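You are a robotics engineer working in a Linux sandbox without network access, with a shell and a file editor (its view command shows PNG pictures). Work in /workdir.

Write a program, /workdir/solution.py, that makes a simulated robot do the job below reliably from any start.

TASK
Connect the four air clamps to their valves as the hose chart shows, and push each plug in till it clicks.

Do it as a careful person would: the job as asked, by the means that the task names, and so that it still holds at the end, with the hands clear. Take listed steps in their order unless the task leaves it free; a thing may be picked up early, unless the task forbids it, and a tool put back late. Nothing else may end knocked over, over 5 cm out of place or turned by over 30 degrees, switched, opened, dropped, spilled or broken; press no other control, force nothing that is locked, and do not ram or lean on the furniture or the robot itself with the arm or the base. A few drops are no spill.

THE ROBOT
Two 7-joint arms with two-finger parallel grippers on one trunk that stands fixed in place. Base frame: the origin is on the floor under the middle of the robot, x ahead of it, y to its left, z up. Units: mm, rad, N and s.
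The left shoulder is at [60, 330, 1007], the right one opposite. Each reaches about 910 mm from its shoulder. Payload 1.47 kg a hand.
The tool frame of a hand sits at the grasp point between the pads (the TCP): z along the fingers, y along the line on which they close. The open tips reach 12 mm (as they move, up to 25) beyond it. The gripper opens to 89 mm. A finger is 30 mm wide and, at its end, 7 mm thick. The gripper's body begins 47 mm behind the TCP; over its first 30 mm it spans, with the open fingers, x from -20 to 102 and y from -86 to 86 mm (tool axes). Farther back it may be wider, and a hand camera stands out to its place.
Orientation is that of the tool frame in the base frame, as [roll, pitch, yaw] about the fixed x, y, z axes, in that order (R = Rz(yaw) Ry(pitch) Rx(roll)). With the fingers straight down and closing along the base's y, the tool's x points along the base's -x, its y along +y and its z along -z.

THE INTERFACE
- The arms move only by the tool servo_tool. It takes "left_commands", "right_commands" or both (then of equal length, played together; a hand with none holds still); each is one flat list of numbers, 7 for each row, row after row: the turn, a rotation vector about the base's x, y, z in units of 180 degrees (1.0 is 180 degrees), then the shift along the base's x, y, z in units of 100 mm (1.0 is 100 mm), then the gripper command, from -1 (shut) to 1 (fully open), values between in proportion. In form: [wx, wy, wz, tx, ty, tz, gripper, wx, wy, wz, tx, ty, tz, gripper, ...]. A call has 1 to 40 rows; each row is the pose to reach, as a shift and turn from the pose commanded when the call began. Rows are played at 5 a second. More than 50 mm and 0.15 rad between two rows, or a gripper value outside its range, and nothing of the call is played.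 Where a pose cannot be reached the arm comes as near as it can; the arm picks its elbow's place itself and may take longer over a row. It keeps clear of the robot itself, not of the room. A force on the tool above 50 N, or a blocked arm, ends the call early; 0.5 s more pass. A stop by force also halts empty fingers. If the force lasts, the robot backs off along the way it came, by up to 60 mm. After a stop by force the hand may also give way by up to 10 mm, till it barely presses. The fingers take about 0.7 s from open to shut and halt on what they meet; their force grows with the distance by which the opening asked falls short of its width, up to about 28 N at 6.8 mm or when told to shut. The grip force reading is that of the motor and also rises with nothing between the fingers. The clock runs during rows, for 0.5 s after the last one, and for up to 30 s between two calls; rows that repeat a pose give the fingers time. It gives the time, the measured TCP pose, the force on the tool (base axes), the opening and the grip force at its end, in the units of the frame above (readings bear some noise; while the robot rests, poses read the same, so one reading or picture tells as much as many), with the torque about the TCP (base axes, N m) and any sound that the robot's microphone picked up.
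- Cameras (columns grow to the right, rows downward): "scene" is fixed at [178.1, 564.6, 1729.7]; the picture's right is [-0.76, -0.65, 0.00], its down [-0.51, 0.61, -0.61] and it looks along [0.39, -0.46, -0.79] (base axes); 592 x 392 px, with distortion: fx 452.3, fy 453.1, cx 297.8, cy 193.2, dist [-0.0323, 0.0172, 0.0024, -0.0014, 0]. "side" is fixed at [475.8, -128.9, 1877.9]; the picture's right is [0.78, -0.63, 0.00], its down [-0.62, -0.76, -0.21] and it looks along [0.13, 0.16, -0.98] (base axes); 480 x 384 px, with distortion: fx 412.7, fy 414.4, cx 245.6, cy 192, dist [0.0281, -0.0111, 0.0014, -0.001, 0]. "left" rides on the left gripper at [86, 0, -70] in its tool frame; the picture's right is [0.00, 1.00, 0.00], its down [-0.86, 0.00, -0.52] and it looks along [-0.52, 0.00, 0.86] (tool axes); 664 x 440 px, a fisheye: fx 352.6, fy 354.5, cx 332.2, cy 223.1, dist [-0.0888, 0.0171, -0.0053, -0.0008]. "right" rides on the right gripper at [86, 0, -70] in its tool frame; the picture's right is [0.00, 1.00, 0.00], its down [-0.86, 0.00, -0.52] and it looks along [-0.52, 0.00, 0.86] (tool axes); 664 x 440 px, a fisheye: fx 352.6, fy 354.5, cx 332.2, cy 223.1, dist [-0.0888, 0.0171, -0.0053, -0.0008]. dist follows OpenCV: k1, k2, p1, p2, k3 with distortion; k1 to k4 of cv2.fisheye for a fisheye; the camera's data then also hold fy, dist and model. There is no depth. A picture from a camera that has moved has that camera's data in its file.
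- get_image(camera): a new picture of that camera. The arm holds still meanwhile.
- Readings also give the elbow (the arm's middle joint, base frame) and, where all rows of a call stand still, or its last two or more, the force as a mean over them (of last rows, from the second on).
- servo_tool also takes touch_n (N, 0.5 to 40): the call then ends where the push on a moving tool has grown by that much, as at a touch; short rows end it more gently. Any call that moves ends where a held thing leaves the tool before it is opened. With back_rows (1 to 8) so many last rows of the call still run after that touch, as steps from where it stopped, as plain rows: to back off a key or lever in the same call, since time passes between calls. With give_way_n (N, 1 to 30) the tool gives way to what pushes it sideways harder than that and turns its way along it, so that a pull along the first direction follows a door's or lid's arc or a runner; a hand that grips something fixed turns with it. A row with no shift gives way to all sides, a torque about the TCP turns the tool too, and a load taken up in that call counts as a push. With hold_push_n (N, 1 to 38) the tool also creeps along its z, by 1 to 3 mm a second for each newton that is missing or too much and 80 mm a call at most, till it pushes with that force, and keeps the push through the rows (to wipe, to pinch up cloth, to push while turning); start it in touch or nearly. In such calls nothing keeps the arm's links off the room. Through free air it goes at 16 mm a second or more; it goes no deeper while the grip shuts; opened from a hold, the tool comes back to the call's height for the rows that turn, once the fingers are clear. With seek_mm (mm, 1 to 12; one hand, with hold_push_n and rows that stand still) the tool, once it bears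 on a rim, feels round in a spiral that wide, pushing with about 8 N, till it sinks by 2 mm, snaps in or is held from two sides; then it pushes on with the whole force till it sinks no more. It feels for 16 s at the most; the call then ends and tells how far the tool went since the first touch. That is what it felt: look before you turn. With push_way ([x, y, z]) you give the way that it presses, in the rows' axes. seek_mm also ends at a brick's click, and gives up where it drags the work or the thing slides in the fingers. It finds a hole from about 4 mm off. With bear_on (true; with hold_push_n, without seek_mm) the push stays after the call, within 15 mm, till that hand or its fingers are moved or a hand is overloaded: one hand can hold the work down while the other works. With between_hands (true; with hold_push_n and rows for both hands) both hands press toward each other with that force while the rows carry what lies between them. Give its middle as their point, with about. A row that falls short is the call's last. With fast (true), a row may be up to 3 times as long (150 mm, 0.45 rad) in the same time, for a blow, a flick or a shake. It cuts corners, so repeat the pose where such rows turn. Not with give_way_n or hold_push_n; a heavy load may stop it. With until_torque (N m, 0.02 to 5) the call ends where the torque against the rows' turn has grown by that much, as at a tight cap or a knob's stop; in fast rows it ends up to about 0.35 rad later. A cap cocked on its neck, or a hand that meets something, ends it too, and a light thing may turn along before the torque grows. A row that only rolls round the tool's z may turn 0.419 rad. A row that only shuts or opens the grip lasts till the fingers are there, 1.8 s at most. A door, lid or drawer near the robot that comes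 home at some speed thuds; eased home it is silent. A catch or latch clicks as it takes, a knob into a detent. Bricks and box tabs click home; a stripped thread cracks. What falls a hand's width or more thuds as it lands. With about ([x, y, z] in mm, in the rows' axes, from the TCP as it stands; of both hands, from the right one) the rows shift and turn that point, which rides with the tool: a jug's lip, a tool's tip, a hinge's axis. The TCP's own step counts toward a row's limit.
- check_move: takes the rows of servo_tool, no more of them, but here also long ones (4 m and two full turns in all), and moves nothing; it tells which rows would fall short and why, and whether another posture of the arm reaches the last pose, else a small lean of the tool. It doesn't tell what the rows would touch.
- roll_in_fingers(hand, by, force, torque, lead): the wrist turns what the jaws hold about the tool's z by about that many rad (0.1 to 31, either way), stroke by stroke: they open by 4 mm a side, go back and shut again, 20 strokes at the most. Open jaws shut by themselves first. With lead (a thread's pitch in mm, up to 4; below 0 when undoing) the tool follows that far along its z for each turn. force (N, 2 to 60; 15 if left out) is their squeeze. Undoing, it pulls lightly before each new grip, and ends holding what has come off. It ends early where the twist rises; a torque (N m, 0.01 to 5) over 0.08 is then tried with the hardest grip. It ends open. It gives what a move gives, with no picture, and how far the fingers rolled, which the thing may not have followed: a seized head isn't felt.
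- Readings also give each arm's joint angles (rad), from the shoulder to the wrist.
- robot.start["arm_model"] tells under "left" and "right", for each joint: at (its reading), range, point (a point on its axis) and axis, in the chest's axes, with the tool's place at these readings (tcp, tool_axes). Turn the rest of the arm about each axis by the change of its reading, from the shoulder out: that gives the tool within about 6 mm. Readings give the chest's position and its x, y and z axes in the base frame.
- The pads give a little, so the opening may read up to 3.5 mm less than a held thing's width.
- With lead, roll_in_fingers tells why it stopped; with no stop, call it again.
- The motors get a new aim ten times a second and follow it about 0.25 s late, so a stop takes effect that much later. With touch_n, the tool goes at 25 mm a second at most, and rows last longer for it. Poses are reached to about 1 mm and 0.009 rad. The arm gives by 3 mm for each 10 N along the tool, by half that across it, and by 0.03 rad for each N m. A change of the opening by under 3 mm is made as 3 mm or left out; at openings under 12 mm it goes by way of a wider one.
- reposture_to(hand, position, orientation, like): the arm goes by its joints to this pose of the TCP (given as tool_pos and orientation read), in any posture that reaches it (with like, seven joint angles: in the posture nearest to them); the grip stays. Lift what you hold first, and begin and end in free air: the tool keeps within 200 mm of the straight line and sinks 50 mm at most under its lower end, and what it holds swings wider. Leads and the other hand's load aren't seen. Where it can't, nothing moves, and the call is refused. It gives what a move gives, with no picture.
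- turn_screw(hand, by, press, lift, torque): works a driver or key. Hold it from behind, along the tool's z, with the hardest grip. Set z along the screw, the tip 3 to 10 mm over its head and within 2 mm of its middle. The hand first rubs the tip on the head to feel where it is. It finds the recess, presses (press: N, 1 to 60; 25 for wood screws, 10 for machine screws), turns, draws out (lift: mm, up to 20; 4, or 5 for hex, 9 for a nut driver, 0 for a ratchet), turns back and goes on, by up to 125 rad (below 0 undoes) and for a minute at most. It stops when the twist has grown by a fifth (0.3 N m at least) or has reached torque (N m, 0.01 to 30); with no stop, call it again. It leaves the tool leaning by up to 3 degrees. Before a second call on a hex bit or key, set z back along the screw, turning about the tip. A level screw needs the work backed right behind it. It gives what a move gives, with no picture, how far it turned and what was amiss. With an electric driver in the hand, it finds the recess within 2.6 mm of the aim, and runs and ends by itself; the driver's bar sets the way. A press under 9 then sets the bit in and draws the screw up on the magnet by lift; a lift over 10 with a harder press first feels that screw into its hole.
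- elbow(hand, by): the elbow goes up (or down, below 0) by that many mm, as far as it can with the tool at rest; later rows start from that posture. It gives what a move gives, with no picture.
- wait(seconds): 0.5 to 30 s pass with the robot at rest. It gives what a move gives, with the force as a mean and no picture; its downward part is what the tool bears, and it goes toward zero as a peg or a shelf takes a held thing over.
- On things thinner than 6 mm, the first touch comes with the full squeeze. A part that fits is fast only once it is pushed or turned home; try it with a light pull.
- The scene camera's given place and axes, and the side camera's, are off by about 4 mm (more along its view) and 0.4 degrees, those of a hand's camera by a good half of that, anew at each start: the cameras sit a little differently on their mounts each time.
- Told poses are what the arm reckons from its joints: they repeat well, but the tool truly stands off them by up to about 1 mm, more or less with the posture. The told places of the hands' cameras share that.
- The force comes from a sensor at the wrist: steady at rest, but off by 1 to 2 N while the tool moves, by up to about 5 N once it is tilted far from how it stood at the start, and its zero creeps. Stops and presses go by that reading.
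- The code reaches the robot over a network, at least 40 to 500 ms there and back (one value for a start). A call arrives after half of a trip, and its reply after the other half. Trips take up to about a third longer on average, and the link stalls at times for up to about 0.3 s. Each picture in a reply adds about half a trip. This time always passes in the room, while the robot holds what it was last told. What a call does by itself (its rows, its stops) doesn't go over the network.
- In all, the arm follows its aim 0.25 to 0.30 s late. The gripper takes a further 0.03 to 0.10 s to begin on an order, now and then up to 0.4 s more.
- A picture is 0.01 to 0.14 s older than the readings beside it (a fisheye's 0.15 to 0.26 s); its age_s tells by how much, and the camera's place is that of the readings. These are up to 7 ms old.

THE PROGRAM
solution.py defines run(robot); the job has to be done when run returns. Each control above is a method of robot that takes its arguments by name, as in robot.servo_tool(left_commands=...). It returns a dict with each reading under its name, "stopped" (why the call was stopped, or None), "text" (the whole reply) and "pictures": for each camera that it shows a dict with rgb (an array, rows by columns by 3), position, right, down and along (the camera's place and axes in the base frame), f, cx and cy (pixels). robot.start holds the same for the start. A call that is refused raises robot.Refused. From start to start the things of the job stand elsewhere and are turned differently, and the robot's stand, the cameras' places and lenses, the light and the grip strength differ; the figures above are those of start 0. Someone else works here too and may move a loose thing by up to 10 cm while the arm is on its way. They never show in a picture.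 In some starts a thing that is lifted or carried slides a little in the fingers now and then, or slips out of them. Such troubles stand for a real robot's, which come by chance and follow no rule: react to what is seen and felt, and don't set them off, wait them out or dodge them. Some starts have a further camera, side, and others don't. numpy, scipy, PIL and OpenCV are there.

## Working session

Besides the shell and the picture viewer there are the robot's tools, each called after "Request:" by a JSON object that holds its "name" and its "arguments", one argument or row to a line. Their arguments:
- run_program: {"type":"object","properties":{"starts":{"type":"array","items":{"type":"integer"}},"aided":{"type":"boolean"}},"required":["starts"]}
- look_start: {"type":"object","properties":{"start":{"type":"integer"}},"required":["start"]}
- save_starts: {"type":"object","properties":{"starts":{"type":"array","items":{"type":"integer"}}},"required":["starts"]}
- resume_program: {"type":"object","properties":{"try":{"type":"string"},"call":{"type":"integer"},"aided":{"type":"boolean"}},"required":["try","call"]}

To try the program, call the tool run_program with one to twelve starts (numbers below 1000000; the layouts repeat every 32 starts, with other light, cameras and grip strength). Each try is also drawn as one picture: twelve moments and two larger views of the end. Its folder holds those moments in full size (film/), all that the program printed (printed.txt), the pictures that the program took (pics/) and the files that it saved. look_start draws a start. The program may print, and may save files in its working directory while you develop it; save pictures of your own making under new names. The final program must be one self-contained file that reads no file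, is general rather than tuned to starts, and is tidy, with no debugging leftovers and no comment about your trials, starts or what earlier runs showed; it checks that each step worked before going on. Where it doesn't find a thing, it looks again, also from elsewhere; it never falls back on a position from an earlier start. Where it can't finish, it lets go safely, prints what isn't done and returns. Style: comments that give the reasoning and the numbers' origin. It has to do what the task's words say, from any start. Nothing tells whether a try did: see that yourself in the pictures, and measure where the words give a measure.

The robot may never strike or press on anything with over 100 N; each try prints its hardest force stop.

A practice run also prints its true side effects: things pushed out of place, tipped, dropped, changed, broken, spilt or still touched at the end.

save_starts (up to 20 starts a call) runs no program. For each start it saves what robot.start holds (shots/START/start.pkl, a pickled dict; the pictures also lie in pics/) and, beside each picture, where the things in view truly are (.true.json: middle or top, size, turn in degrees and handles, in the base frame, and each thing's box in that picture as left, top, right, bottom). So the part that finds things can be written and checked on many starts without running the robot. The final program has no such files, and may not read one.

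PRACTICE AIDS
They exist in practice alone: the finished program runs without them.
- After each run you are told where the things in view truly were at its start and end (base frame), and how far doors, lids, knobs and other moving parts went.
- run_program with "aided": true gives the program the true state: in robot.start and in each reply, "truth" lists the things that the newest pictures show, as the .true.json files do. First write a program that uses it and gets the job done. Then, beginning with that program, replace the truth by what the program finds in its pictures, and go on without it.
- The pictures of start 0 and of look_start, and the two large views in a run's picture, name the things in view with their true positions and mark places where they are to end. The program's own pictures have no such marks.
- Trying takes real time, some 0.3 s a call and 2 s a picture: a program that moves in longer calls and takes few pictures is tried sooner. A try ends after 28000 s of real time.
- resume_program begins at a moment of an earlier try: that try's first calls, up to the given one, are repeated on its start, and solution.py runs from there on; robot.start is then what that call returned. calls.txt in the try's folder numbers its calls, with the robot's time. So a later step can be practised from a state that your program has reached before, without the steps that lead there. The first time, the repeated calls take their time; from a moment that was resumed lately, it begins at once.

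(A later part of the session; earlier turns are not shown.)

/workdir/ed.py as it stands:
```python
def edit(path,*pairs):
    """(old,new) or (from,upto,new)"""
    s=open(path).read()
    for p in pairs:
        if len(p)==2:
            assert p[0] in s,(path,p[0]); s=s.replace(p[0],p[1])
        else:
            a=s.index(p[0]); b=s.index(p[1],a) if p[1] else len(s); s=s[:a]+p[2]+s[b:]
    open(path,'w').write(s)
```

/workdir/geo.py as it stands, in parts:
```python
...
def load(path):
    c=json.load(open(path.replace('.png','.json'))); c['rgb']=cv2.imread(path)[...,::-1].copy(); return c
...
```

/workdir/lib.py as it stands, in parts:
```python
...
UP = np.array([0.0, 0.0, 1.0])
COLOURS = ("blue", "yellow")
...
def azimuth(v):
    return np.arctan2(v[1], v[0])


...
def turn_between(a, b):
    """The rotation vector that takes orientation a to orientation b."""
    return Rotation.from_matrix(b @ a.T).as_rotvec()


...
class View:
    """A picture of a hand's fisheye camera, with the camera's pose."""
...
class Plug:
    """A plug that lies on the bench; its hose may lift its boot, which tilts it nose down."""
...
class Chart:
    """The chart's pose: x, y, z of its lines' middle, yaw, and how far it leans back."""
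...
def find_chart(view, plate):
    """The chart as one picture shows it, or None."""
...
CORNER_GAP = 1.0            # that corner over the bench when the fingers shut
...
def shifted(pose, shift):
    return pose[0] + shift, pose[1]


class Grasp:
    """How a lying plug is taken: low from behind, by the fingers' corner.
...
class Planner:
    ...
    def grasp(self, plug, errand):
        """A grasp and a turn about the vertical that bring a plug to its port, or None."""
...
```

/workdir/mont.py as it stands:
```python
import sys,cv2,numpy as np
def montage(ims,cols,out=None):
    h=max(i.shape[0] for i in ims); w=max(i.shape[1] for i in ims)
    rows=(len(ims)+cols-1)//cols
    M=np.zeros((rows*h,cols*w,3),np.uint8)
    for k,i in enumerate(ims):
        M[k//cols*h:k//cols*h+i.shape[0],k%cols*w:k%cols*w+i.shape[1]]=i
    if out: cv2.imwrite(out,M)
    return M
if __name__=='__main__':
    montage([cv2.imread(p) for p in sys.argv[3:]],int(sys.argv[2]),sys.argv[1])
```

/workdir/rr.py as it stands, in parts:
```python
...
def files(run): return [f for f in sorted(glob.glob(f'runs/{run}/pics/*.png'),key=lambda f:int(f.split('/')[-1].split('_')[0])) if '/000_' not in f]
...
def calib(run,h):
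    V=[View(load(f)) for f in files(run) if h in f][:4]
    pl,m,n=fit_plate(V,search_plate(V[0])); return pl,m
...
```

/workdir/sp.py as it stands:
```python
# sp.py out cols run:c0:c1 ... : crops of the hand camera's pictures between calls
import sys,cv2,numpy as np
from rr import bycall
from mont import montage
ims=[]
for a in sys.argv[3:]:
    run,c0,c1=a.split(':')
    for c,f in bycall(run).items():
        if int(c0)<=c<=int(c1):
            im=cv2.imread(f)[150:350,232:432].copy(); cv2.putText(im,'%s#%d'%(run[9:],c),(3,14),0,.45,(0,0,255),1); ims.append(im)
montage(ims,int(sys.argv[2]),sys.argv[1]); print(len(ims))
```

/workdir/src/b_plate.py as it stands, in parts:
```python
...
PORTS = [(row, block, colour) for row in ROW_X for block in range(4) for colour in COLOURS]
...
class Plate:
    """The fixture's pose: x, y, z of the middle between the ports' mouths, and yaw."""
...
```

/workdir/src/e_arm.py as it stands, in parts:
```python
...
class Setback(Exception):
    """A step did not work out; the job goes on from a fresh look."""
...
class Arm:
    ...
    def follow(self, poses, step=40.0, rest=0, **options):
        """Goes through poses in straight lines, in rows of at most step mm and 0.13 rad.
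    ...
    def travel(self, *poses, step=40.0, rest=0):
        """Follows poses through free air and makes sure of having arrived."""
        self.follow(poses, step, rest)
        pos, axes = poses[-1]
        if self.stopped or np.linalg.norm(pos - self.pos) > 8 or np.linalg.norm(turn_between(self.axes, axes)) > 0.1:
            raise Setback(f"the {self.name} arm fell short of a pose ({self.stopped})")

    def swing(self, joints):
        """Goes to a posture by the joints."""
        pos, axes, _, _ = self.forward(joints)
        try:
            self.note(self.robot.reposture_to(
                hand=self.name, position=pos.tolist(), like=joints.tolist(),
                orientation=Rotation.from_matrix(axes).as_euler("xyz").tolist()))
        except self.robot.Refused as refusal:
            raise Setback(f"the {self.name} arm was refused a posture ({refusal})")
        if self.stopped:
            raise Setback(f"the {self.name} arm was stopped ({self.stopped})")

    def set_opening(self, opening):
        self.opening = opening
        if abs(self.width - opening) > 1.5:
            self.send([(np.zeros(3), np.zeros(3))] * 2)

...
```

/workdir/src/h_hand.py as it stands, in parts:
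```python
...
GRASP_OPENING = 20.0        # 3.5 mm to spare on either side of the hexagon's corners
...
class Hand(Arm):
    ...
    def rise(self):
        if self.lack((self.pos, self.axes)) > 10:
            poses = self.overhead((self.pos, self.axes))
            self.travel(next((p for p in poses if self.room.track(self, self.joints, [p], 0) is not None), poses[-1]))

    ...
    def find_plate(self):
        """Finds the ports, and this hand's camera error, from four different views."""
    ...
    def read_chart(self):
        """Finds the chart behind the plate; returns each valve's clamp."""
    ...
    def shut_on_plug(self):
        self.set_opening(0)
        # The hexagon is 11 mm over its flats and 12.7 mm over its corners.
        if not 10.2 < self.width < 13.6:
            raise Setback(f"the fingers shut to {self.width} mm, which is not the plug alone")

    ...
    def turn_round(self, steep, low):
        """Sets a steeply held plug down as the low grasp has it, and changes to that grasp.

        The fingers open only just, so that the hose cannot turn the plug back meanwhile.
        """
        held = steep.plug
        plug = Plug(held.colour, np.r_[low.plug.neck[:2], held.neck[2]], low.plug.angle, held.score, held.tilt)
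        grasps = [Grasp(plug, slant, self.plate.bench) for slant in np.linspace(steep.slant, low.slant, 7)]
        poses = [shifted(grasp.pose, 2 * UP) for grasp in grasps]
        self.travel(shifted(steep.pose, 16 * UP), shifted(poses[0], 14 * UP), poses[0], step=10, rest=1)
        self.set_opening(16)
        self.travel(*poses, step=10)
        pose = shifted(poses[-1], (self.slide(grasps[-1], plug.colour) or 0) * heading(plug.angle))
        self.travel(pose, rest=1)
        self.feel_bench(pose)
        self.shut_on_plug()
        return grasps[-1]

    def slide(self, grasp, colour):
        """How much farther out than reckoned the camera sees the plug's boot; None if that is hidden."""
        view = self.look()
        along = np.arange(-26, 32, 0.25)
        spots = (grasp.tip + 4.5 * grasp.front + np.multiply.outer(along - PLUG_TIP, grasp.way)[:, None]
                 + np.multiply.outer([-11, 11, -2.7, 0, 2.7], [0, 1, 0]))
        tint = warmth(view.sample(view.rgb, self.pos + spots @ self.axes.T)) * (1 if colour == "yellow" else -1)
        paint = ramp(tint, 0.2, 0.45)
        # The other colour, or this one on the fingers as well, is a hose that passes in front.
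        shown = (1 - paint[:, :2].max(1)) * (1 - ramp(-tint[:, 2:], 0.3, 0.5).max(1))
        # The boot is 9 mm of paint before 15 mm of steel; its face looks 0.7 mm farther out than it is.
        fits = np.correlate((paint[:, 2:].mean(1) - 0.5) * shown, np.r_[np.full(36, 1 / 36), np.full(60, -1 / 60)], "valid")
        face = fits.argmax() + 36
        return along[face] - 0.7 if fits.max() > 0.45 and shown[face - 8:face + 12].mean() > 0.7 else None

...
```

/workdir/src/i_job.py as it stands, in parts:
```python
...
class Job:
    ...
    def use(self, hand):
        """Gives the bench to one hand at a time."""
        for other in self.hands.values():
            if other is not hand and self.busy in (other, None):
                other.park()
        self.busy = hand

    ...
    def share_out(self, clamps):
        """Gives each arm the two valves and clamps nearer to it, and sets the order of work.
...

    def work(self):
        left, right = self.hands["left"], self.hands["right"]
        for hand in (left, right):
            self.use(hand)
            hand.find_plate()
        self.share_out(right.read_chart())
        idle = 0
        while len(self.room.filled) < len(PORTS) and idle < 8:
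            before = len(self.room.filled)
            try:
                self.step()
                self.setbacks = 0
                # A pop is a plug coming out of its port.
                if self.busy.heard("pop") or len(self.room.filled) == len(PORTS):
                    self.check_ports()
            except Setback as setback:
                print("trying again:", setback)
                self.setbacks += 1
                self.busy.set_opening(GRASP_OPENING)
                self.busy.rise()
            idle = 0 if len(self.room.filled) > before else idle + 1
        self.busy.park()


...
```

Request:
{"name": "run_program", "arguments": {
  "starts": [1,6,8,10,11,13,19,25],
  "aided": true
}}

```text
start 1: the program ran to its end; ended at 1272 s after 868 calls; force stops 0; side effects: none; picture: runs/018_start1/film.png
truly, at the start (base frame, mm): blue hose middle [573.0, 264.0, 743.0]; blue hose plug middle [569.0, 157.0, 746.0], turned 78.0 degrees; blue hose plug middle [532.0, 165.0, 746.0], turned 78.0 degrees; yellow hose middle [608.0, -430.0, 743.0]; yellow hose plug middle [610.0, -323.0, 746.0], turned 99.0 degrees; yellow hose plug middle [572.0, -329.0, 746.0], turned 99.0 degrees; blue hose middle [730.0, -320.0, 746.0]; blue hose plug middle [806.0, -245.0, 746.0], turned 47.0 degrees; blue hose plug middle [768.0, -242.0, 746.0], turned 160.0 degrees; yellow hose middle [696.0, 273.0, 743.0]; yellow hose plug middle [699.0, 166.0, 746.0], turned 81.0 degrees; yellow hose plug middle [661.0, 172.0, 746.0], turned 81.0 degrees; blue hose middle [761.0, 257.0, 743.0]; blue hose plug middle [770.0, 150.0, 746.0], turned 85.0 degrees; blue hose plug middle [732.0, 153.0, 746.0], turned 84.0 degrees; yellow hose middle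 [745.0, -435.0, 743.0]
truly, at the end (base frame, mm): blue hose middle [775.0, 117.0, 779.0]; blue hose plug middle [712.0, 68.0, 806.0], turned -174.0 degrees; blue hose plug middle [721.0, 247.0, 746.0], turned 31.0 degrees; yellow hose middle [704.0, -136.0, 826.0]; yellow hose plug middle [624.0, -208.0, 807.0], turned -19.0 degrees; yellow hose plug middle [711.0, -48.0, 807.0], turned 52.0 degrees; blue hose middle [700.0, -114.0, 822.0]; blue hose plug middle [712.0, -12.0, 806.0], turned 174.0 degrees; blue hose plug middle [625.0, -172.0, 806.0], turned -5.0 degrees; yellow hose middle [708.0, -21.0, 826.0]; yellow hose plug middle [711.0, -128.0, 807.0], turned -103.0 degrees; yellow hose plug middle [625.0, 32.0, 806.0], turned -145.0 degrees; blue hose middle [710.0, 13.0, 826.0]; blue hose plug middle [712.0, -92.0, 806.0], turned -86.0 degrees; blue hose plug middle [625.0, 68.0, 806.0], turned -168.0 degrees; yellow hose middle [740.0, -435.0, 743.0]
trying again: the fingers shut to 0.0 mm, which is not the plug alone
trying again: the fingers shut to 0.0 mm, which is not the plug alone
trying again: the fingers shut to 0.0 mm, which is not the plug alone
trying again: the fingers shut to 0.0 mm, which is not the plug alone
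trying again: the fingers shut to 0.0 mm, which is not the plug alone
trying again: the fingers shut to 0.0 mm, which is not the plug alone
trying again: the fingers shut to 0.0 mm, which is not the plug alone
trying again: the fingers shut to 0.0 mm, which is not the plug alone
end t=1272 real=1199 calls=868

start 6: the program ran to its end; ended at 218 s after 132 calls; force stops 0; side effects: none; picture: runs/018_start6/film.png
truly, at the start (base frame, mm): blue hose middle [580.0, 416.0, 743.0]; blue hose plug middle [607.0, 312.0, 746.0], turned 94.0 degrees; blue hose plug middle [569.0, 309.0, 746.0], turned 94.0 degrees; yellow hose middle [614.0, -338.0, 744.0]; yellow hose plug middle [598.0, -235.0, 746.0], turned -166.0 degrees; yellow hose plug middle [562.0, -242.0, 746.0], turned 175.0 degrees; blue hose middle [674.0, -369.0, 745.0]; blue hose plug middle [688.0, -261.0, 746.0], turned -46.0 degrees; blue hose plug middle [666.0, -268.0, 746.0], turned -88.0 degrees; yellow hose middle [698.0, 351.0, 743.0]; yellow hose plug middle [694.0, 244.0, 746.0], turned 77.0 degrees; yellow hose plug middle [657.0, 252.0, 746.0], turned 77.0 degrees; blue hose middle [865.0, 275.0, 743.0]; blue hose plug middle [850.0, 169.0, 746.0], turned 141.0 degrees; blue hose plug middle [814.0, 180.0, 746.0], turned 145.0 degrees; yellow hose middle [713.0, -357.0, 744.0]
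truly, at the end (base frame, mm): blue hose middle [580.0, 416.0, 743.0]; blue hose plug middle [607.0, 312.0, 746.0], turned 94.0 degrees; blue hose plug middle [569.0, 309.0, 746.0], turned 94.0 degrees; yellow hose middle [614.0, -338.0, 744.0]; yellow hose plug middle [598.0, -235.0, 746.0], turned -162.0 degrees; yellow hose plug middle [562.0, -242.0, 746.0], turned 174.0 degrees; blue hose middle [669.0, -370.0, 745.0]; blue hose plug middle [683.0, -264.0, 746.0], turned -19.0 degrees; blue hose plug middle [667.0, -269.0, 746.0], turned -30.0 degrees; yellow hose middle [698.0, 351.0, 743.0]; yellow hose plug middle [694.0, 244.0, 746.0], turned 77.0 degrees; yellow hose plug middle [657.0, 252.0, 746.0], turned 77.0 degrees; blue hose middle [865.0, 275.0, 743.0]; blue hose plug middle [850.0, 169.0, 746.0], turned 141.0 degrees; blue hose plug middle [814.0, 180.0, 746.0], turned 145.0 degrees; yellow hose middle [704.0, -358.0, 743.0]
trying again: the right arm fell short of a pose (None)
not done: the right arm fell short of a pose (None)
end t=218 real=204 calls=132

start 8: the program ran to its end; ended at 828 s after 498 calls; force stops 0; side effects: none; picture: runs/018_start8/film.png
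truly, at the start (base frame, mm): blue hose middle [580.0, 370.0, 743.0]; blue hose plug middle [576.0, 263.0, 746.0], turned 85.0 degrees; blue hose plug middle [543.0, 271.0, 746.0], turned 76.0 degrees; yellow hose middle [487.0, -331.0, 741.0]; yellow hose plug middle [561.0, -253.0, 746.0], turned -26.0 degrees; yellow hose plug middle [529.0, -233.0, 746.0], turned -42.0 degrees; blue hose middle [605.0, -298.0, 743.0]; blue hose plug middle [624.0, -193.0, 746.0], turned 90.0 degrees; blue hose plug middle [586.0, -193.0, 746.0], turned 90.0 degrees; yellow hose middle [680.0, 393.0, 744.0]; yellow hose plug middle [701.0, 290.0, 746.0], turned -74.0 degrees; yellow hose plug middle [666.0, 291.0, 746.0], turned -120.0 degrees; blue hose middle [833.0, 289.0, 746.0]; blue hose plug middle [836.0, 182.0, 746.0], turned 92.0 degrees; blue hose plug middle [798.0, 190.0, 746.0], turned 73.0 degrees; yellow hose middle [774.0, -311.0, 744.0]
truly, at the end (base frame, mm): blue hose middle [703.0, 98.0, 824.0]; blue hose plug middle [624.0, 168.0, 806.0], turned -172.0 degrees; blue hose plug middle [712.0, 8.0, 806.0], turned 156.0 degrees; yellow hose middle [711.0, -58.0, 834.0]; yellow hose plug middle [711.0, 52.0, 806.0], turned 25.0 degrees; yellow hose plug middle [625.0, -108.0, 806.0], turned -8.0 degrees; blue hose middle [691.0, 5.0, 821.0]; blue hose plug middle [624.0, -72.0, 806.0], turned -13.0 degrees; blue hose plug middle [712.0, 88.0, 806.0], turned 27.0 degrees; yellow hose middle [694.0, 63.0, 825.0]; yellow hose plug middle [712.0, -28.0, 806.0], turned -24.0 degrees; yellow hose plug middle [625.0, 132.0, 806.0], turned 13.0 degrees; blue hose middle [803.0, 316.0, 744.0]; blue hose plug middle [837.0, 182.0, 746.0], turned 171.0 degrees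; blue hose plug middle [696.0, 265.0, 746.0], turned 139.0 degrees; yellow hose middle [774.0, -311.0, 744.0]
trying again: the fingers shut to 0.0 mm, which is not the plug alone
not done: the left arm fell short of a pose (None)
end t=828 real=781 calls=498

start 10: the program ran to its end; ended at 1692 s after 1067 calls; force stops 0; side effects: none; picture: runs/018_start10/film.png
truly, at the start (base frame, mm): blue hose middle [559.0, 411.0, 743.0]; blue hose plug middle [616.0, 320.0, 746.0], turned 112.0 degrees; blue hose plug middle [581.0, 306.0, 746.0], turned 111.0 degrees; yellow hose middle [556.0, -306.0, 743.0]; yellow hose plug middle [571.0, -200.0, 746.0], turned 92.0 degrees; yellow hose plug middle [533.0, -201.0, 746.0], turned 92.0 degrees; blue hose middle [627.0, -286.0, 743.0]; blue hose plug middle [650.0, -181.0, 746.0], turned 88.0 degrees; blue hose plug middle [612.0, -180.0, 746.0], turned 88.0 degrees; yellow hose middle [743.0, 211.0, 749.0]; yellow hose plug middle [831.0, 146.0, 746.0], turned -177.0 degrees; yellow hose plug middle [798.0, 127.0, 746.0], turned -157.0 degrees; blue hose middle [650.0, 352.0, 743.0]; blue hose plug middle [694.0, 253.0, 746.0], turned 87.0 degrees; blue hose plug middle [657.0, 244.0, 746.0], turned 103.0 degrees; yellow hose middle [688.0, -287.0, 743.0]
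truly, at the end (base frame, mm): blue hose middle [710.0, 112.0, 819.0]; blue hose plug middle [712.0, 8.0, 806.0], turned -112.0 degrees; blue hose plug middle [625.0, 168.0, 806.0], turned -170.0 degrees; yellow hose middle [715.0, -38.0, 847.0]; yellow hose plug middle [712.0, -108.0, 806.0], turned -6.0 degrees; yellow hose plug middle [625.0, -28.0, 806.0], turned 88.0 degrees; blue hose middle [654.0, 20.0, 811.0]; blue hose plug middle [712.0, 88.0, 806.0], turned -135.0 degrees; blue hose plug middle [625.0, -72.0, 807.0], turned -8.0 degrees; yellow hose middle [695.0, 58.0, 823.0]; yellow hose plug middle [625.0, 132.0, 806.0], turned -175.0 degrees; yellow hose plug middle [712.0, -29.0, 806.0], turned 143.0 degrees; blue hose middle [717.0, 117.0, 843.0]; blue hose plug middle [625.0, 88.0, 806.0], turned 4.0 degrees; blue hose plug middle [713.0, 168.0, 807.0], turned -146.0 degrees; yellow hose middle [710.0, -54.0, 816.0]
trying again: the fingers shut to 0.0 mm, which is not the plug alone
trying again: the fingers shut to 8.0 mm, which is not the plug alone
end t=1692 real=1653 calls=1067

start 11: the program ran to its end; ended at 1563 s after 1107 calls; force stops 1, the hardest at 50 N; side effects: none; picture: runs/018_start11/film.png
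truly, at the start (base frame, mm): blue hose middle [642.0, 199.0, 743.0]; blue hose plug middle [621.0, 94.0, 746.0], turned 69.0 degrees; blue hose plug middle [586.0, 108.0, 746.0], turned 68.0 degrees; yellow hose middle [608.0, -489.0, 744.0]; yellow hose plug middle [626.0, -387.0, 746.0], turned -56.0 degrees; yellow hose plug middle [589.0, -379.0, 746.0], turned 50.0 degrees; blue hose middle [660.0, -509.0, 745.0]; blue hose plug middle [701.0, -406.0, 746.0], turned 141.0 degrees; blue hose plug middle [662.0, -406.0, 746.0], turned -9.0 degrees; yellow hose middle [777.0, 88.0, 743.0]; yellow hose plug middle [822.0, -4.0, 746.0], turned 110.0 degrees; yellow hose plug middle [785.0, -15.0, 746.0], turned 32.0 degrees; blue hose middle [769.0, 279.0, 743.0]; blue hose plug middle [761.0, 172.0, 746.0], turned 91.0 degrees; blue hose plug middle [724.0, 181.0, 746.0], turned 75.0 degrees; yellow hose middle [747.0, -438.0, 744.0]
truly, at the end (base frame, mm): blue hose middle [698.0, -54.0, 815.0]; blue hose plug middle [625.0, 18.0, 806.0], turned -173.0 degrees; blue hose plug middle [712.0, -142.0, 807.0], turned 152.0 degrees; yellow hose middle [608.0, -488.0, 744.0]; yellow hose plug middle [627.0, -386.0, 746.0], turned -53.0 degrees; yellow hose plug middle [591.0, -380.0, 746.0], turned 35.0 degrees; blue hose middle [656.0, -509.0, 744.0]; blue hose plug middle [700.0, -408.0, 746.0], turned 143.0 degrees; blue hose plug middle [662.0, -406.0, 746.0], turned -3.0 degrees; yellow hose middle [739.0, -76.0, 811.0]; yellow hose plug middle [728.0, -157.0, 795.0], turned -45.0 degrees; yellow hose plug middle [666.0, 6.0, 763.0], turned 47.0 degrees; blue hose middle [717.0, -33.0, 835.0]; blue hose plug middle [626.0, -62.0, 806.0], turned -26.0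 degrees; blue hose plug middle [711.0, 18.0, 808.0], turned -159.0 degrees; yellow hose middle [707.0, -206.0, 818.0]
trying again: the fingers shut to 0.0 mm, which is not the plug alone
trying again: the fingers shut to 0.0 mm, which is not one hose
trying again: the left arm fell short of a pose (None)
trying again: the fingers shut to 11.2 mm, which is not one hose
trying again: the left arm fell short of a pose (None)
trying again: the left arm was refused a posture (it found no way there; nothing moved)
trying again: the left arm fell short of a pose (None)
trying again: the fingers shut to 0.0 mm, which is not the plug alone
trying again: the fingers shut to 0.0 mm, which is not the plug alone
trying again: the fingers shut to 0.0 mm, which is not the plug alone
trying again: a plug is out of reach
trying again: no hose was found
trying again: a plug is out of reach
trying again: no hose was found
trying again: no hose was found
trying again: a plug is out of reach
trying again: no hose was found
trying again: no hose was found
end t=1563 real=1487 calls=1107

start 13: the program ran to its end; ended at 1420 s after 779 calls; force stops 0; side effects: none; picture: runs/018_start13/film.png
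truly, at the start (base frame, mm): blue hose middle [555.0, 297.0, 743.0]; blue hose plug middle [619.0, 211.0, 746.0], turned 117.0 degrees; blue hose plug middle [585.0, 194.0, 746.0], turned 116.0 degrees; yellow hose middle [529.0, -368.0, 743.0]; yellow hose plug middle [592.0, -282.0, 746.0], turned 64.0 degrees; yellow hose plug middle [558.0, -265.0, 746.0], turned 64.0 degrees; blue hose middle [683.0, -369.0, 743.0]; blue hose plug middle [685.0, -266.0, 746.0], turned 38.0 degrees; blue hose plug middle [648.0, -266.0, 746.0], turned 109.0 degrees; yellow hose middle [688.0, 323.0, 743.0]; yellow hose plug middle [704.0, 217.0, 746.0], turned 88.0 degrees; yellow hose plug middle [666.0, 218.0, 746.0], turned 88.0 degrees; blue hose middle [786.0, 196.0, 743.0]; blue hose plug middle [823.0, 92.0, 746.0], turned 98.0 degrees; blue hose plug middle [785.0, 93.0, 746.0], turned 81.0 degrees; yellow hose middle [809.0, -283.0, 747.0]
truly, at the end (base frame, mm): blue hose middle [713.0, 57.0, 833.0]; blue hose plug middle [712.0, -42.0, 808.0], turned 32.0 degrees; blue hose plug middle [624.0, 118.0, 807.0], turned -174.0 degrees; yellow hose middle [714.0, -107.0, 836.0]; yellow hose plug middle [711.0, 2.0, 806.0], turned -74.0 degrees; yellow hose plug middle [624.0, -158.0, 806.0], turned -9.0 degrees; blue hose middle [715.0, -70.0, 833.0]; blue hose plug middle [711.0, 38.0, 806.0], turned -66.0 degrees; blue hose plug middle [624.0, -122.0, 807.0], turned -13.0 degrees; yellow hose middle [712.0, 26.0, 826.0]; yellow hose plug middle [713.0, -78.0, 806.0], turned -106.0 degrees; yellow hose plug middle [624.0, 82.0, 807.0], turned -177.0 degrees; blue hose middle [784.0, 195.0, 743.0]; blue hose plug middle [823.0, 92.0, 746.0], turned 68.0 degrees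; blue hose plug middle [785.0, 93.0, 746.0], turned 69.0 degrees; yellow hose middle [809.0, -283.0, 747.0]
trying again: the fingers shut to 0.0 mm, which is not the plug alone
trying again: the fingers shut to 7.7 mm, which is not the plug alone
trying again: the fingers shut to 8.0 mm, which is not the plug alone
trying again: the fingers shut to 0.0 mm, which is not the plug alone
trying again: the fingers shut to 8.4 mm, which is not the plug alone
trying again: the fingers shut to 0.0 mm, which is not the plug alone
trying again: the fingers shut to 0.0 mm, which is not the plug alone
trying again: the fingers shut to 0.0 mm, which is not the plug alone
end t=1420 real=1210 calls=779

start 19: the program ran to its end; ended at 1276 s after 883 calls; force stops 0; side effects: none; picture: runs/018_start19/film.png
truly, at the start (base frame, mm): blue hose middle [558.0, 295.0, 743.0]; blue hose plug middle [586.0, 191.0, 746.0], turned 95.0 degrees; blue hose plug middle [548.0, 188.0, 746.0], turned 94.0 degrees; yellow hose middle [549.0, -361.0, 743.0]; yellow hose plug middle [579.0, -258.0, 746.0], turned 83.0 degrees; yellow hose plug middle [541.0, -254.0, 746.0], turned 84.0 degrees; blue hose middle [740.0, -229.0, 745.0]; blue hose plug middle [814.0, -155.0, 746.0], turned 131.0 degrees; blue hose plug middle [776.0, -156.0, 746.0], turned 173.0 degrees; yellow hose middle [813.0, 241.0, 743.0]; yellow hose plug middle [815.0, 132.0, 746.0], turned 74.0 degrees; yellow hose plug middle [778.0, 141.0, 746.0], turned 69.0 degrees; blue hose middle [704.0, 310.0, 743.0]; blue hose plug middle [717.0, 204.0, 746.0], turned 87.0 degrees; blue hose plug middle [679.0, 206.0, 746.0], turned 86.0 degrees; yellow hose middle [733.0, -407.0, 743.0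]
truly, at the end (base frame, mm): blue hose middle [705.0, 44.0, 830.0]; blue hose plug middle [624.0, 118.0, 807.0], turned -174.0 degrees; blue hose plug middle [711.0, -42.0, 806.0], turned 139.0 degrees; yellow hose middle [704.0, -86.0, 823.0]; yellow hose plug middle [624.0, -158.0, 807.0], turned -11.0 degrees; yellow hose plug middle [711.0, 2.0, 807.0], turned 48.0 degrees; blue hose middle [659.0, -73.0, 829.0]; blue hose plug middle [711.0, 37.0, 806.0], turned -35.0 degrees; blue hose plug middle [625.0, -122.0, 806.0], turned -154.0 degrees; yellow hose middle [708.0, 19.0, 822.0]; yellow hose plug middle [624.0, 82.0, 807.0], turned -168.0 degrees; yellow hose plug middle [711.0, -78.0, 807.0], turned 137.0 degrees; blue hose middle [778.0, 170.0, 782.0]; blue hose plug middle [712.0, 118.0, 806.0], turned -168.0 degrees; blue hose plug middle [730.0, 301.0, 746.0], turned 29.0 degrees; yellow hose middle [732.0, -407.0, 743.0]
trying again: the fingers shut to 0.0 mm, which is not the plug alone
trying again: the fingers shut to 0.0 mm, which is not the plug alone
trying again: the fingers shut to 0.0 mm, which is not the plug alone
trying again: the fingers shut to 0.0 mm, which is not the plug alone
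trying again: the fingers shut to 0.0 mm, which is not the plug alone
trying again: the fingers shut to 7.1 mm, which is not the plug alone
trying again: the fingers shut to 0.0 mm, which is not the plug alone
trying again: the fingers shut to 0.0 mm, which is not the plug alone
end t=1276 real=1208 calls=883

start 25: the program ran to its end; ended at 1782 s after 1111 calls; force stops 0; side effects: none; picture: runs/018_start25/film.png
truly, at the start (base frame, mm): blue hose middle [547.0, 326.0, 743.0]; blue hose plug middle [593.0, 228.0, 746.0], turned 105.0 degrees; blue hose plug middle [556.0, 219.0, 746.0], turned 105.0 degrees; yellow hose middle [499.0, -346.0, 742.0]; yellow hose plug middle [561.0, -258.0, 746.0], turned -16.0 degrees; yellow hose plug middle [526.0, -242.0, 746.0], turned 60.0 degrees; blue hose middle [651.0, -340.0, 743.0]; blue hose plug middle [689.0, -240.0, 746.0], turned 79.0 degrees; blue hose plug middle [652.0, -233.0, 746.0], turned 79.0 degrees; yellow hose middle [721.0, 316.0, 743.0]; yellow hose plug middle [696.0, 212.0, 746.0], turned 66.0 degrees; yellow hose plug middle [661.0, 227.0, 746.0], turned 66.0 degrees; blue hose middle [796.0, 351.0, 743.0]; blue hose plug middle [776.0, 245.0, 746.0], turned 69.0 degrees; blue hose plug middle [740.0, 259.0, 746.0], turned 69.0 degrees; yellow hose middle [752.0, -375.0, 744.0]
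truly, at the end (base frame, mm): blue hose middle [701.0, 44.0, 814.0]; blue hose plug middle [625.0, 117.0, 807.0], turned -175.0 degrees; blue hose plug middle [711.0, -42.0, 807.0], turned 130.0 degrees; yellow hose middle [672.0, -77.0, 820.0]; yellow hose plug middle [624.0, -159.0, 807.0], turned 5.0 degrees; yellow hose plug middle [712.0, 2.0, 806.0], turned 60.0 degrees; blue hose middle [703.0, -68.0, 813.0]; blue hose plug middle [712.0, 38.0, 806.0], turned -95.0 degrees; blue hose plug middle [624.0, -122.0, 807.0], turned -33.0 degrees; yellow hose middle [709.0, 16.0, 815.0]; yellow hose plug middle [625.0, 82.0, 806.0], turned -177.0 degrees; yellow hose plug middle [712.0, -78.0, 807.0], turned 155.0 degrees; blue hose middle [717.0, 58.0, 850.0]; blue hose plug middle [626.0, 38.0, 806.0], turned -24.0 degrees; blue hose plug middle [711.0, 118.0, 807.0], turned -172.0 degrees; yellow hose middle [724.0, -105.0, 833.0]
trying again: the fingers shut to 0.0 mm, which is not the plug alone
trying again: the fingers shut to 0.0 mm, which is not the plug alone
trying again: the fingers shut to 0.0 mm, which is not the plug alone
trying again: the fingers shut to 0.0 mm, which is not the plug alone
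trying again: the fingers shut to 0.0 mm, which is not the plug alone
trying again: the left arm fell short of a pose (stopped in row 3 (left hand): the held thing left the tool; the commanded pose is now the measured one)
end t=1782 real=1639 calls=1111
```

```bash
cd /workdir && grep -A13 -m1 'turn_round' runs/018_start1/log.txt | sed 's/ q \[[^]]*\]//; s/  */ /g' | cut -c1-130; for s in 1 10 13 19 25; do python3 lg.py 018_start$s | grep TURN | cut -c1-90 | head -4; done;  python3 lg.py 018_start11 | tail -22 | cut -c1-150; for s in 6 8; do tail -8 runs/018_start$s/log.txt | cut -c1-150; done
```

```text
 916.2 #640 > turn_round G[b(715,259,119|0.67) 85] G[s(705,258,74|0.00) 35]
 919.0 #641 servo 11 [710.8 278.3 771. ] F [-0.2 -0.4 0.6] w 12.7 
 920.5 #642 servo 2 [711. 278.5 772. ] F [-0.1 0.1 2.5] w 16.0 
 923.8 #643 servo 13 [705.7 257.7 771.1] F [-0.1 0.5 3.1] w 16.0 
 924.9 #645 < sight = ?/46.0
 926.1 #646 servo 2 [705.1 259.3 771. ] F [-0.2 -0.1 1.8] w 15.6 
 927.4 #647 servo 4 [706. 259. 769.9] F [0.3 0.3 1.9] w 16.0 stopped in row 4 (left hand): the force on the tool changed by as muc
 928.3 #648 servo 1 [704.6 258.6 771. ] F [0.1 0.4 1.3] w 15.6 
 929.5 #649 servo 2 [706.7 258. 777. ] F [-0.1 0.1 9.1] w 0.0 
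 929.5 #649 ! turn_round the fingers shut to 0.0 mm, which is not the plug alone
 929.5 #649 ! bring the fingers shut to 0.0 mm, which is not the plug alone
 929.5 #649 ! finish the fingers shut to 0.0 mm, which is not the plug alone
 929.5 #649 PRINT trying again: the fingers shut to 0.0 mm, which is not the plug alone
 931.1 #650 servo 2 [706.6 258. 777. ] F [0.3 0.1 1.3] w 20.0 
 899 #629 F l TURN ?/46 !the fingers shut to 0.0 mm, which is not the plug alone
 944 #659 F l TURN ?/45 [left the#680] !the fingers shut to 0.0 mm, which is not the plug 
 991 #690 F l TURN ?/46 !the fingers shut to 0.0 mm, which is not the plug alone
1038 #721 F l TURN ?/44 !the fingers shut to 0.0 mm, which is not the plug alone
 136 #91 F r t5 TURN -5.7/46 >V2b [blocked#137] rg b(652,-251,-105|0.80) 
 810 #511 B l TURN -0.7/45 >V1y rg z y(750,259,-108|0.67) 
1262 #794 F r TURN -3.0/46 >C3b rg z b(766,-317,-86|0.62) 
1458 #924 F r TURN ?/45 !the fingers shut to 0.0 mm, which is not the plug alone
 948 #540 F l TURN ?/45 !the fingers shut to 0.0 mm, which is not the plug alone
1009 #570 F l TURN ?/46 !the fingers shut to 7.7 mm, which is not the plug alone
1071 #601 F l TURN ?/46 !the fingers shut to 8.0 mm, which is not the plug alone
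1132 #632 F l TURN ?/46 !the fingers shut to 0.0 mm, which is not the plug alone
 595 #424 F l TURN -0.9/45 >V3y y(626,280,124|0.75) 
 905 #644 F l TURN ?/46 !the fingers shut to 0.0 mm, which is not the plug alone
1044 #736 F l TURN ?/45 !the fingers shut to 0.0 mm, which is not the plug alone
1091 #766 F l TURN ?/46 !the fingers shut to 0.0 mm, which is not the plug alone
 449 #287 F l TURN -2.5/45 >V3y y(670,275,109|0.68) 
 824 #523 F l TURN ?/46 !the fingers shut to 0.0 mm, which is not the plug alone
 928 #584 F l TURN ?/45 !the fingers shut to 0.0 mm, which is not the plug alone
1029 #645 F l TURN ?/46 !the fingers shut to 0.0 mm, which is not the plug alone
 627 #444 B l y(782,-4,-73|0.57) C1y@87- TOW !the fingers shut to 0.0 mm, which is not one hose
 647 #460 B l >C1y z y(730,118,-93|0.60) 
 707 #505 F l t18 TURN -9.9/45 >V3y !the left arm fell short of a pose (None)
 761 #540 F l y(664,85,95|0.52) V3y- TOW !the fingers shut to 11.2 mm, which is not one hose
 784 #557 F l t21 TURN -1.4/48 >V3y !the left arm fell short of a pose (None)
 839 #592 F l fe=None UNPLUG [pop#597] >C1y z !the left arm was refused a posture (it found no way the
 897 #632 F l TURN ?/46 >V3y !the left arm fell short of a pose (None)
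 953 #668 F l fe=None UNPLUG [pop#674] >C1y z CHK(7,-0.3)
1025 #719 F l t3 TURN ?/46 !the fingers shut to 0.0 mm, which is not the plug alone
1067 #749 F l TURN ?/44 >V3y -4.2/-26 x rg z y(652,99,17|0.78) 
1178 #835 B l b(762,183,-108|0.83) V1b@92- TOW
1210 #852 B l >V1b z808 b(700,174,-66|0.67) 
1272 #897 F l TURN ?/45 !the fingers shut to 0.0 mm, which is not the plug alone
1322 #927 F l TURN ?/46 !the fingers shut to 0.0 mm, which is not the plug alone
1374 #958 F l TURN ?/46 >C2b -3.5/-26 x [force#1008] ?/15 rg b(733,236,104|0.89) 
1481 #1036 B l c0.89 u44 y(746,-98,-176|0.49) V1y@92- !a plug is out of reach
1492 #1045 B l !no hose was found
1503 #1055 B l c0.56 u61 y(740,-94,-166|0.51) V1y@92- !a plug is out of reach
1514 #1065 B l !no hose was found
1535 #1084 B l c0.76 u57 y(740,-94,-175|0.68) V1y@92- !a plug is out of reach
1547 #1094 B l !no hose was found
1557 #1103 B l !no hose was found !l=1487 calls=1107
 213.8 #130     servo 18 [ 694.1 -254.6  779.8] F [ 0.  -0.1  8.4] w 2.9 q [ 0.5  0.8 -0.4  1.5 -0.1  0.8  1.6]   
 213.8 #130 ! tow the right arm fell short of a pose (None)
 213.8 #130 ! finish the right arm fell short of a pose (None)
 213.8 #130 PRINT trying again: the right arm fell short of a pose (None)
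 215.6 #131     servo 2 [ 694.3 -252.2  779.7] F [-0.6  1.   1.5] w 19.5 q [ 0.5  0.8 -0.4  1.5 -0.1  0.8  1.6]   
 217.6 #132     servo 5 [ 690.1 -254.1  947.1] F [-0.5 -0.1  0. ] w 20.0 q [ 0.5  0.6 -0.4  1.4 -0.1  1.1  1.5]   
 217.6 #132 PRINT not done: the right arm fell short of a pose (None)
 217.6 #132 PRINT end t=218 real=204 calls=132
 823.9 #496 ! turn_round the fingers shut to 0.0 mm, which is not the plug alone
 823.9 #496 ! bring the fingers shut to 0.0 mm, which is not the plug alone
 823.9 #496 ! begin the fingers shut to 0.0 mm, which is not the plug alone
 823.9 #496 PRINT trying again: the fingers shut to 0.0 mm, which is not the plug alone
 826.0 #497     servo 2 [700.6 283.7 776.6] F [ 0.1  0.5 -0.8] w 20.1 q [-0.3  1.1  0.1  1.2  0.9  1.3 -2.3]   
 827.8 #498     servo 5 [696.5 284.1 934.9] F [ 0.2  0.4 -0.8] w 20.1 q [-0.4  0.8  0.2  1.3  0.9  1.4 -2.1]   
 827.8 #498 PRINT not done: the left arm fell short of a pose (None)
 827.8 #498 PRINT end t=828 real=781 calls=498
```

```bash
cd /workdir && python3 sp.py v/a.png 6 018_start1:645:645 018_start1:675:675 018_start13:556:556 018_start13:586:586 018_start19:660:660 018_start25:539:540 018_start10:106:108 018_start10:526:528 018_start10:940:941 018_start11:521:521 018_start11:573:574 018_start8:492:492;  grep -m3 truez runs/018_start10/log.txt
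```

```text
10
 125.3 #82 truez [807.0]
 245.4 #164 truez [806.0]
 314.9 #209 truez []
```

View /workdir/v/a.png

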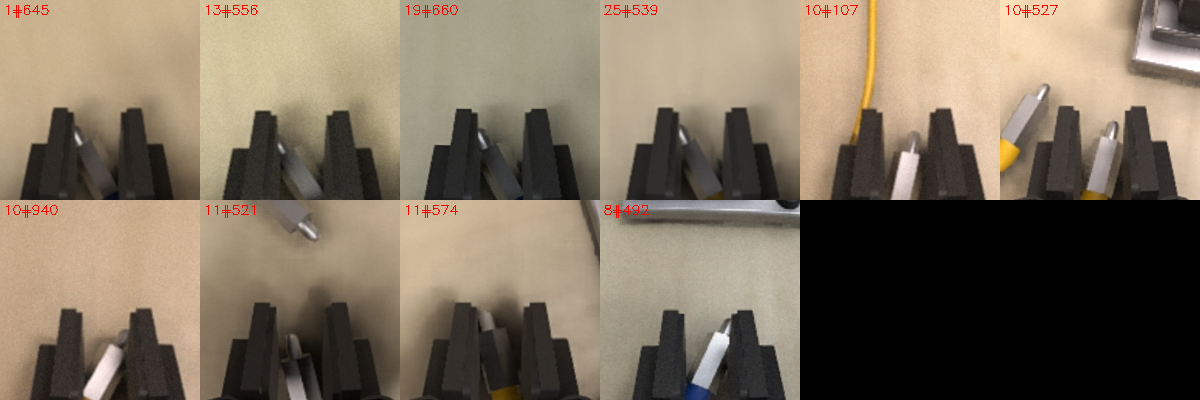

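```bash
cd /workdir && python3 - <<'E'
from ed import edit
edit('src/h_hand.py',
("        The fingers open only just, so","    def slide(self",
'''        The fingers open only just and stay on the bench, or the hose would turn the plug back under them.
        """
        held = steep.plug
        plug = Plug(held.colour, np.r_[low.plug.neck[:2], held.neck[2]], low.plug.angle, held.score, held.tilt)
        grasps = [Grasp(plug, slant, self.plate.bench) for slant in np.linspace(steep.slant, low.slant, 7)]
        poses = [shifted(grasp.pose, (self.pos[2] - steep.pose[0][2] - CORNER_GAP - 1.5) * UP) for grasp in grasps]
        self.travel(shifted(steep.pose, 16 * UP), shifted(poses[0], 18 * UP), poses[0], step=10)
        self.set_opening(self.width + 1.5)
        self.travel(*poses, step=10)
        self.slide(grasps[-1], plug.colour)
        self.shut_on_plug()
        return grasps[-1]

'''))
edit('src/e_arm.py',
("        self.follow(poses, step, rest)\n","    def swing(self",
'''        self.follow(poses, step, rest)
        pos, axes = poses[-1]
        # Rows count from the pose commanded, which lay off the true one if the hand began under load.
        if not self.stopped and 4 < np.linalg.norm(pos - self.pos) < 25 and np.linalg.norm(self.force) < 5:
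            self.follow(poses[-1:], step, rest)
        if self.stopped or np.linalg.norm(pos - self.pos) > 8 or np.linalg.norm(turn_between(self.axes, axes)) > 0.1:
            raise Setback(f"the {self.name} arm fell short of a pose ({self.stopped})")

'''),
("        if abs(self.width - opening) > 1.5:","        if abs(self.width - opening) > 1:"))
edit('src/i_job.py',
("    def work(self):","        idle = 0",'''    def prepare(self):
        for hand in self.hands.values():
            self.use(hand)
            hand.find_plate()
        self.share_out(self.busy.read_chart())

    def work(self):
        self.prepare()
'''),
("""                self.busy.set_opening(GRASP_OPENING)
                self.busy.rise()
""","""                self.busy.set_opening(GRASP_OPENING)
"""))
E
cat > mkres.py <<'E'
# mkres.py RUN CALL NSTEPS : writes res.py, a tail that takes up a run's state at a call
import sys,re,pickle
from rr import *
run,call,n=sys.argv[1],int(sys.argv[2]),int(sys.argv[3])
cal={h:calib(run,h) for h in ('left','right')}
V=[View(load(f),cal['right'][1]) for f in files(run) if 'right' in f]; ch=find_chart(V[4],cal['right'][0])
filled=set(); last=None; P={'%s%d%s'%(p[0][0].upper(),p[1]+1,p[2][0]):p for p in PORTS}
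for l in open(f'runs/{run}/log.txt'):
    m=re.match(r' *[\d.]+ #(\d+) (.*)',l)
    if not m or int(m[1])>call: continue
    r=m[2]
    if r.startswith('errand'): last=P[r.split()[1]]
    if 'press_home' in r and r.endswith('True'): filled.add(last)
    if r.startswith('> unplug'): filled.discard(P[re.findall(r'[CV]\d[by]',r)[-1]] if re.findall(r'[CV]\d[by]',r) else last)
st=pickle.load(open('shots/%d/start.pkl'%(int(run.split('start')[1])%32),'rb'))
keep={k:st[k] for k in ('arm_model','chest axes','chest position')}
keep=json.loads(json.dumps(keep,default=lambda a:a.tolist()))
open('res.py','w').write(f'''

def _prep(j):
    for n, (pose, m) in {({h:(np.r_[p.centre,azimuth(p.axes[:,0])].tolist(),m.tolist()) for h,(p,m) in cal.items()})}.items():
        h = j.hands[n]; h.plate = j.room.plate = Plate(pose); h.mount = np.array(m); j.room.bench = h.plate.bench
        for c in COLOURS: j.spare[h, c] = []
    j.room.chart = Chart([0] * 5); j.room.chart.centre = np.array({ch.centre.tolist()}); j.room.chart.axes = np.array({ch.axes.tolist()})
    j.room.filled = {filled or 'set()'}; j.share_out([1, 3, 0, 2])
    j.busy = min(j.hands.values(), key=lambda h: -h.pos[0])
Job.prepare = _prep
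_st = Job.step; _N = [0]
def _step(j):
    _N[0] += 1
    if _N[0] > {n}: raise KeyError('enough')
    _st(j)
Job.step = _step
_r2 = _run
def _run(robot):
    robot.start = dict({keep}, **robot.start)
    try: _r2(robot)
    except KeyError as e:
        if e.args[0] != 'enough': raise
''')
print(len(filled))
E
./build.sh; grep -B8 -m1 '#629 > finish' runs/018_start1/log.txt | cut -c1-100; python3 mkres.py 018_start1 621 1; ./build.sh debug_tail.py res.py
```

```text
 887.7 #618     servo 6 [645.7  61.9 911. ] F [-0.2  0.4  0.4] w 22.0 q [ 0.6  0.4 -0.2  1.9 -0.4  0
 888.8 #620 truez [806.0]
 888.8 #620 < bring l . b(572,168,-105|0.88) (EV1b@92 EV1b@97 EV1b@102) = True
 890.1 #621     servo 2 [645.7  61.7 952.2] F [0.  0.4 1.1] w 22.0 q [ 0.6  0.3 -0.1  1.8 -0.4  0.6 
 892.1 #622     repos 0 [ 688.5  289.8 1005. ] F [ 0.3 -0.4  0.7] w 22.0 q [ 0.2  0.6 -0.3  1.1  0.2
 892.9 #623     servo 1 [ 688.7  289.7 1004.9] F [ 0.1 -0.1  0.8] w 22.0 q [ 0.2  0.6 -0.3  1.1  0.2
 894.6 #624     servo 2 [ 688.6  289.6 1005.3] F [-0.3 -0.1  0.7] w 88.8 q [ 0.2  0.6 -0.3  1.1  0.2
 897.6 #627     servo 5 [689.4 232.  972.9] F [-0.2 -0.2  0.2] w 88.8 q [-0.   0.6 -0.1  1.3  0.8  1
 898.8 #629 > finish l . (V1b C2b)
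11
```

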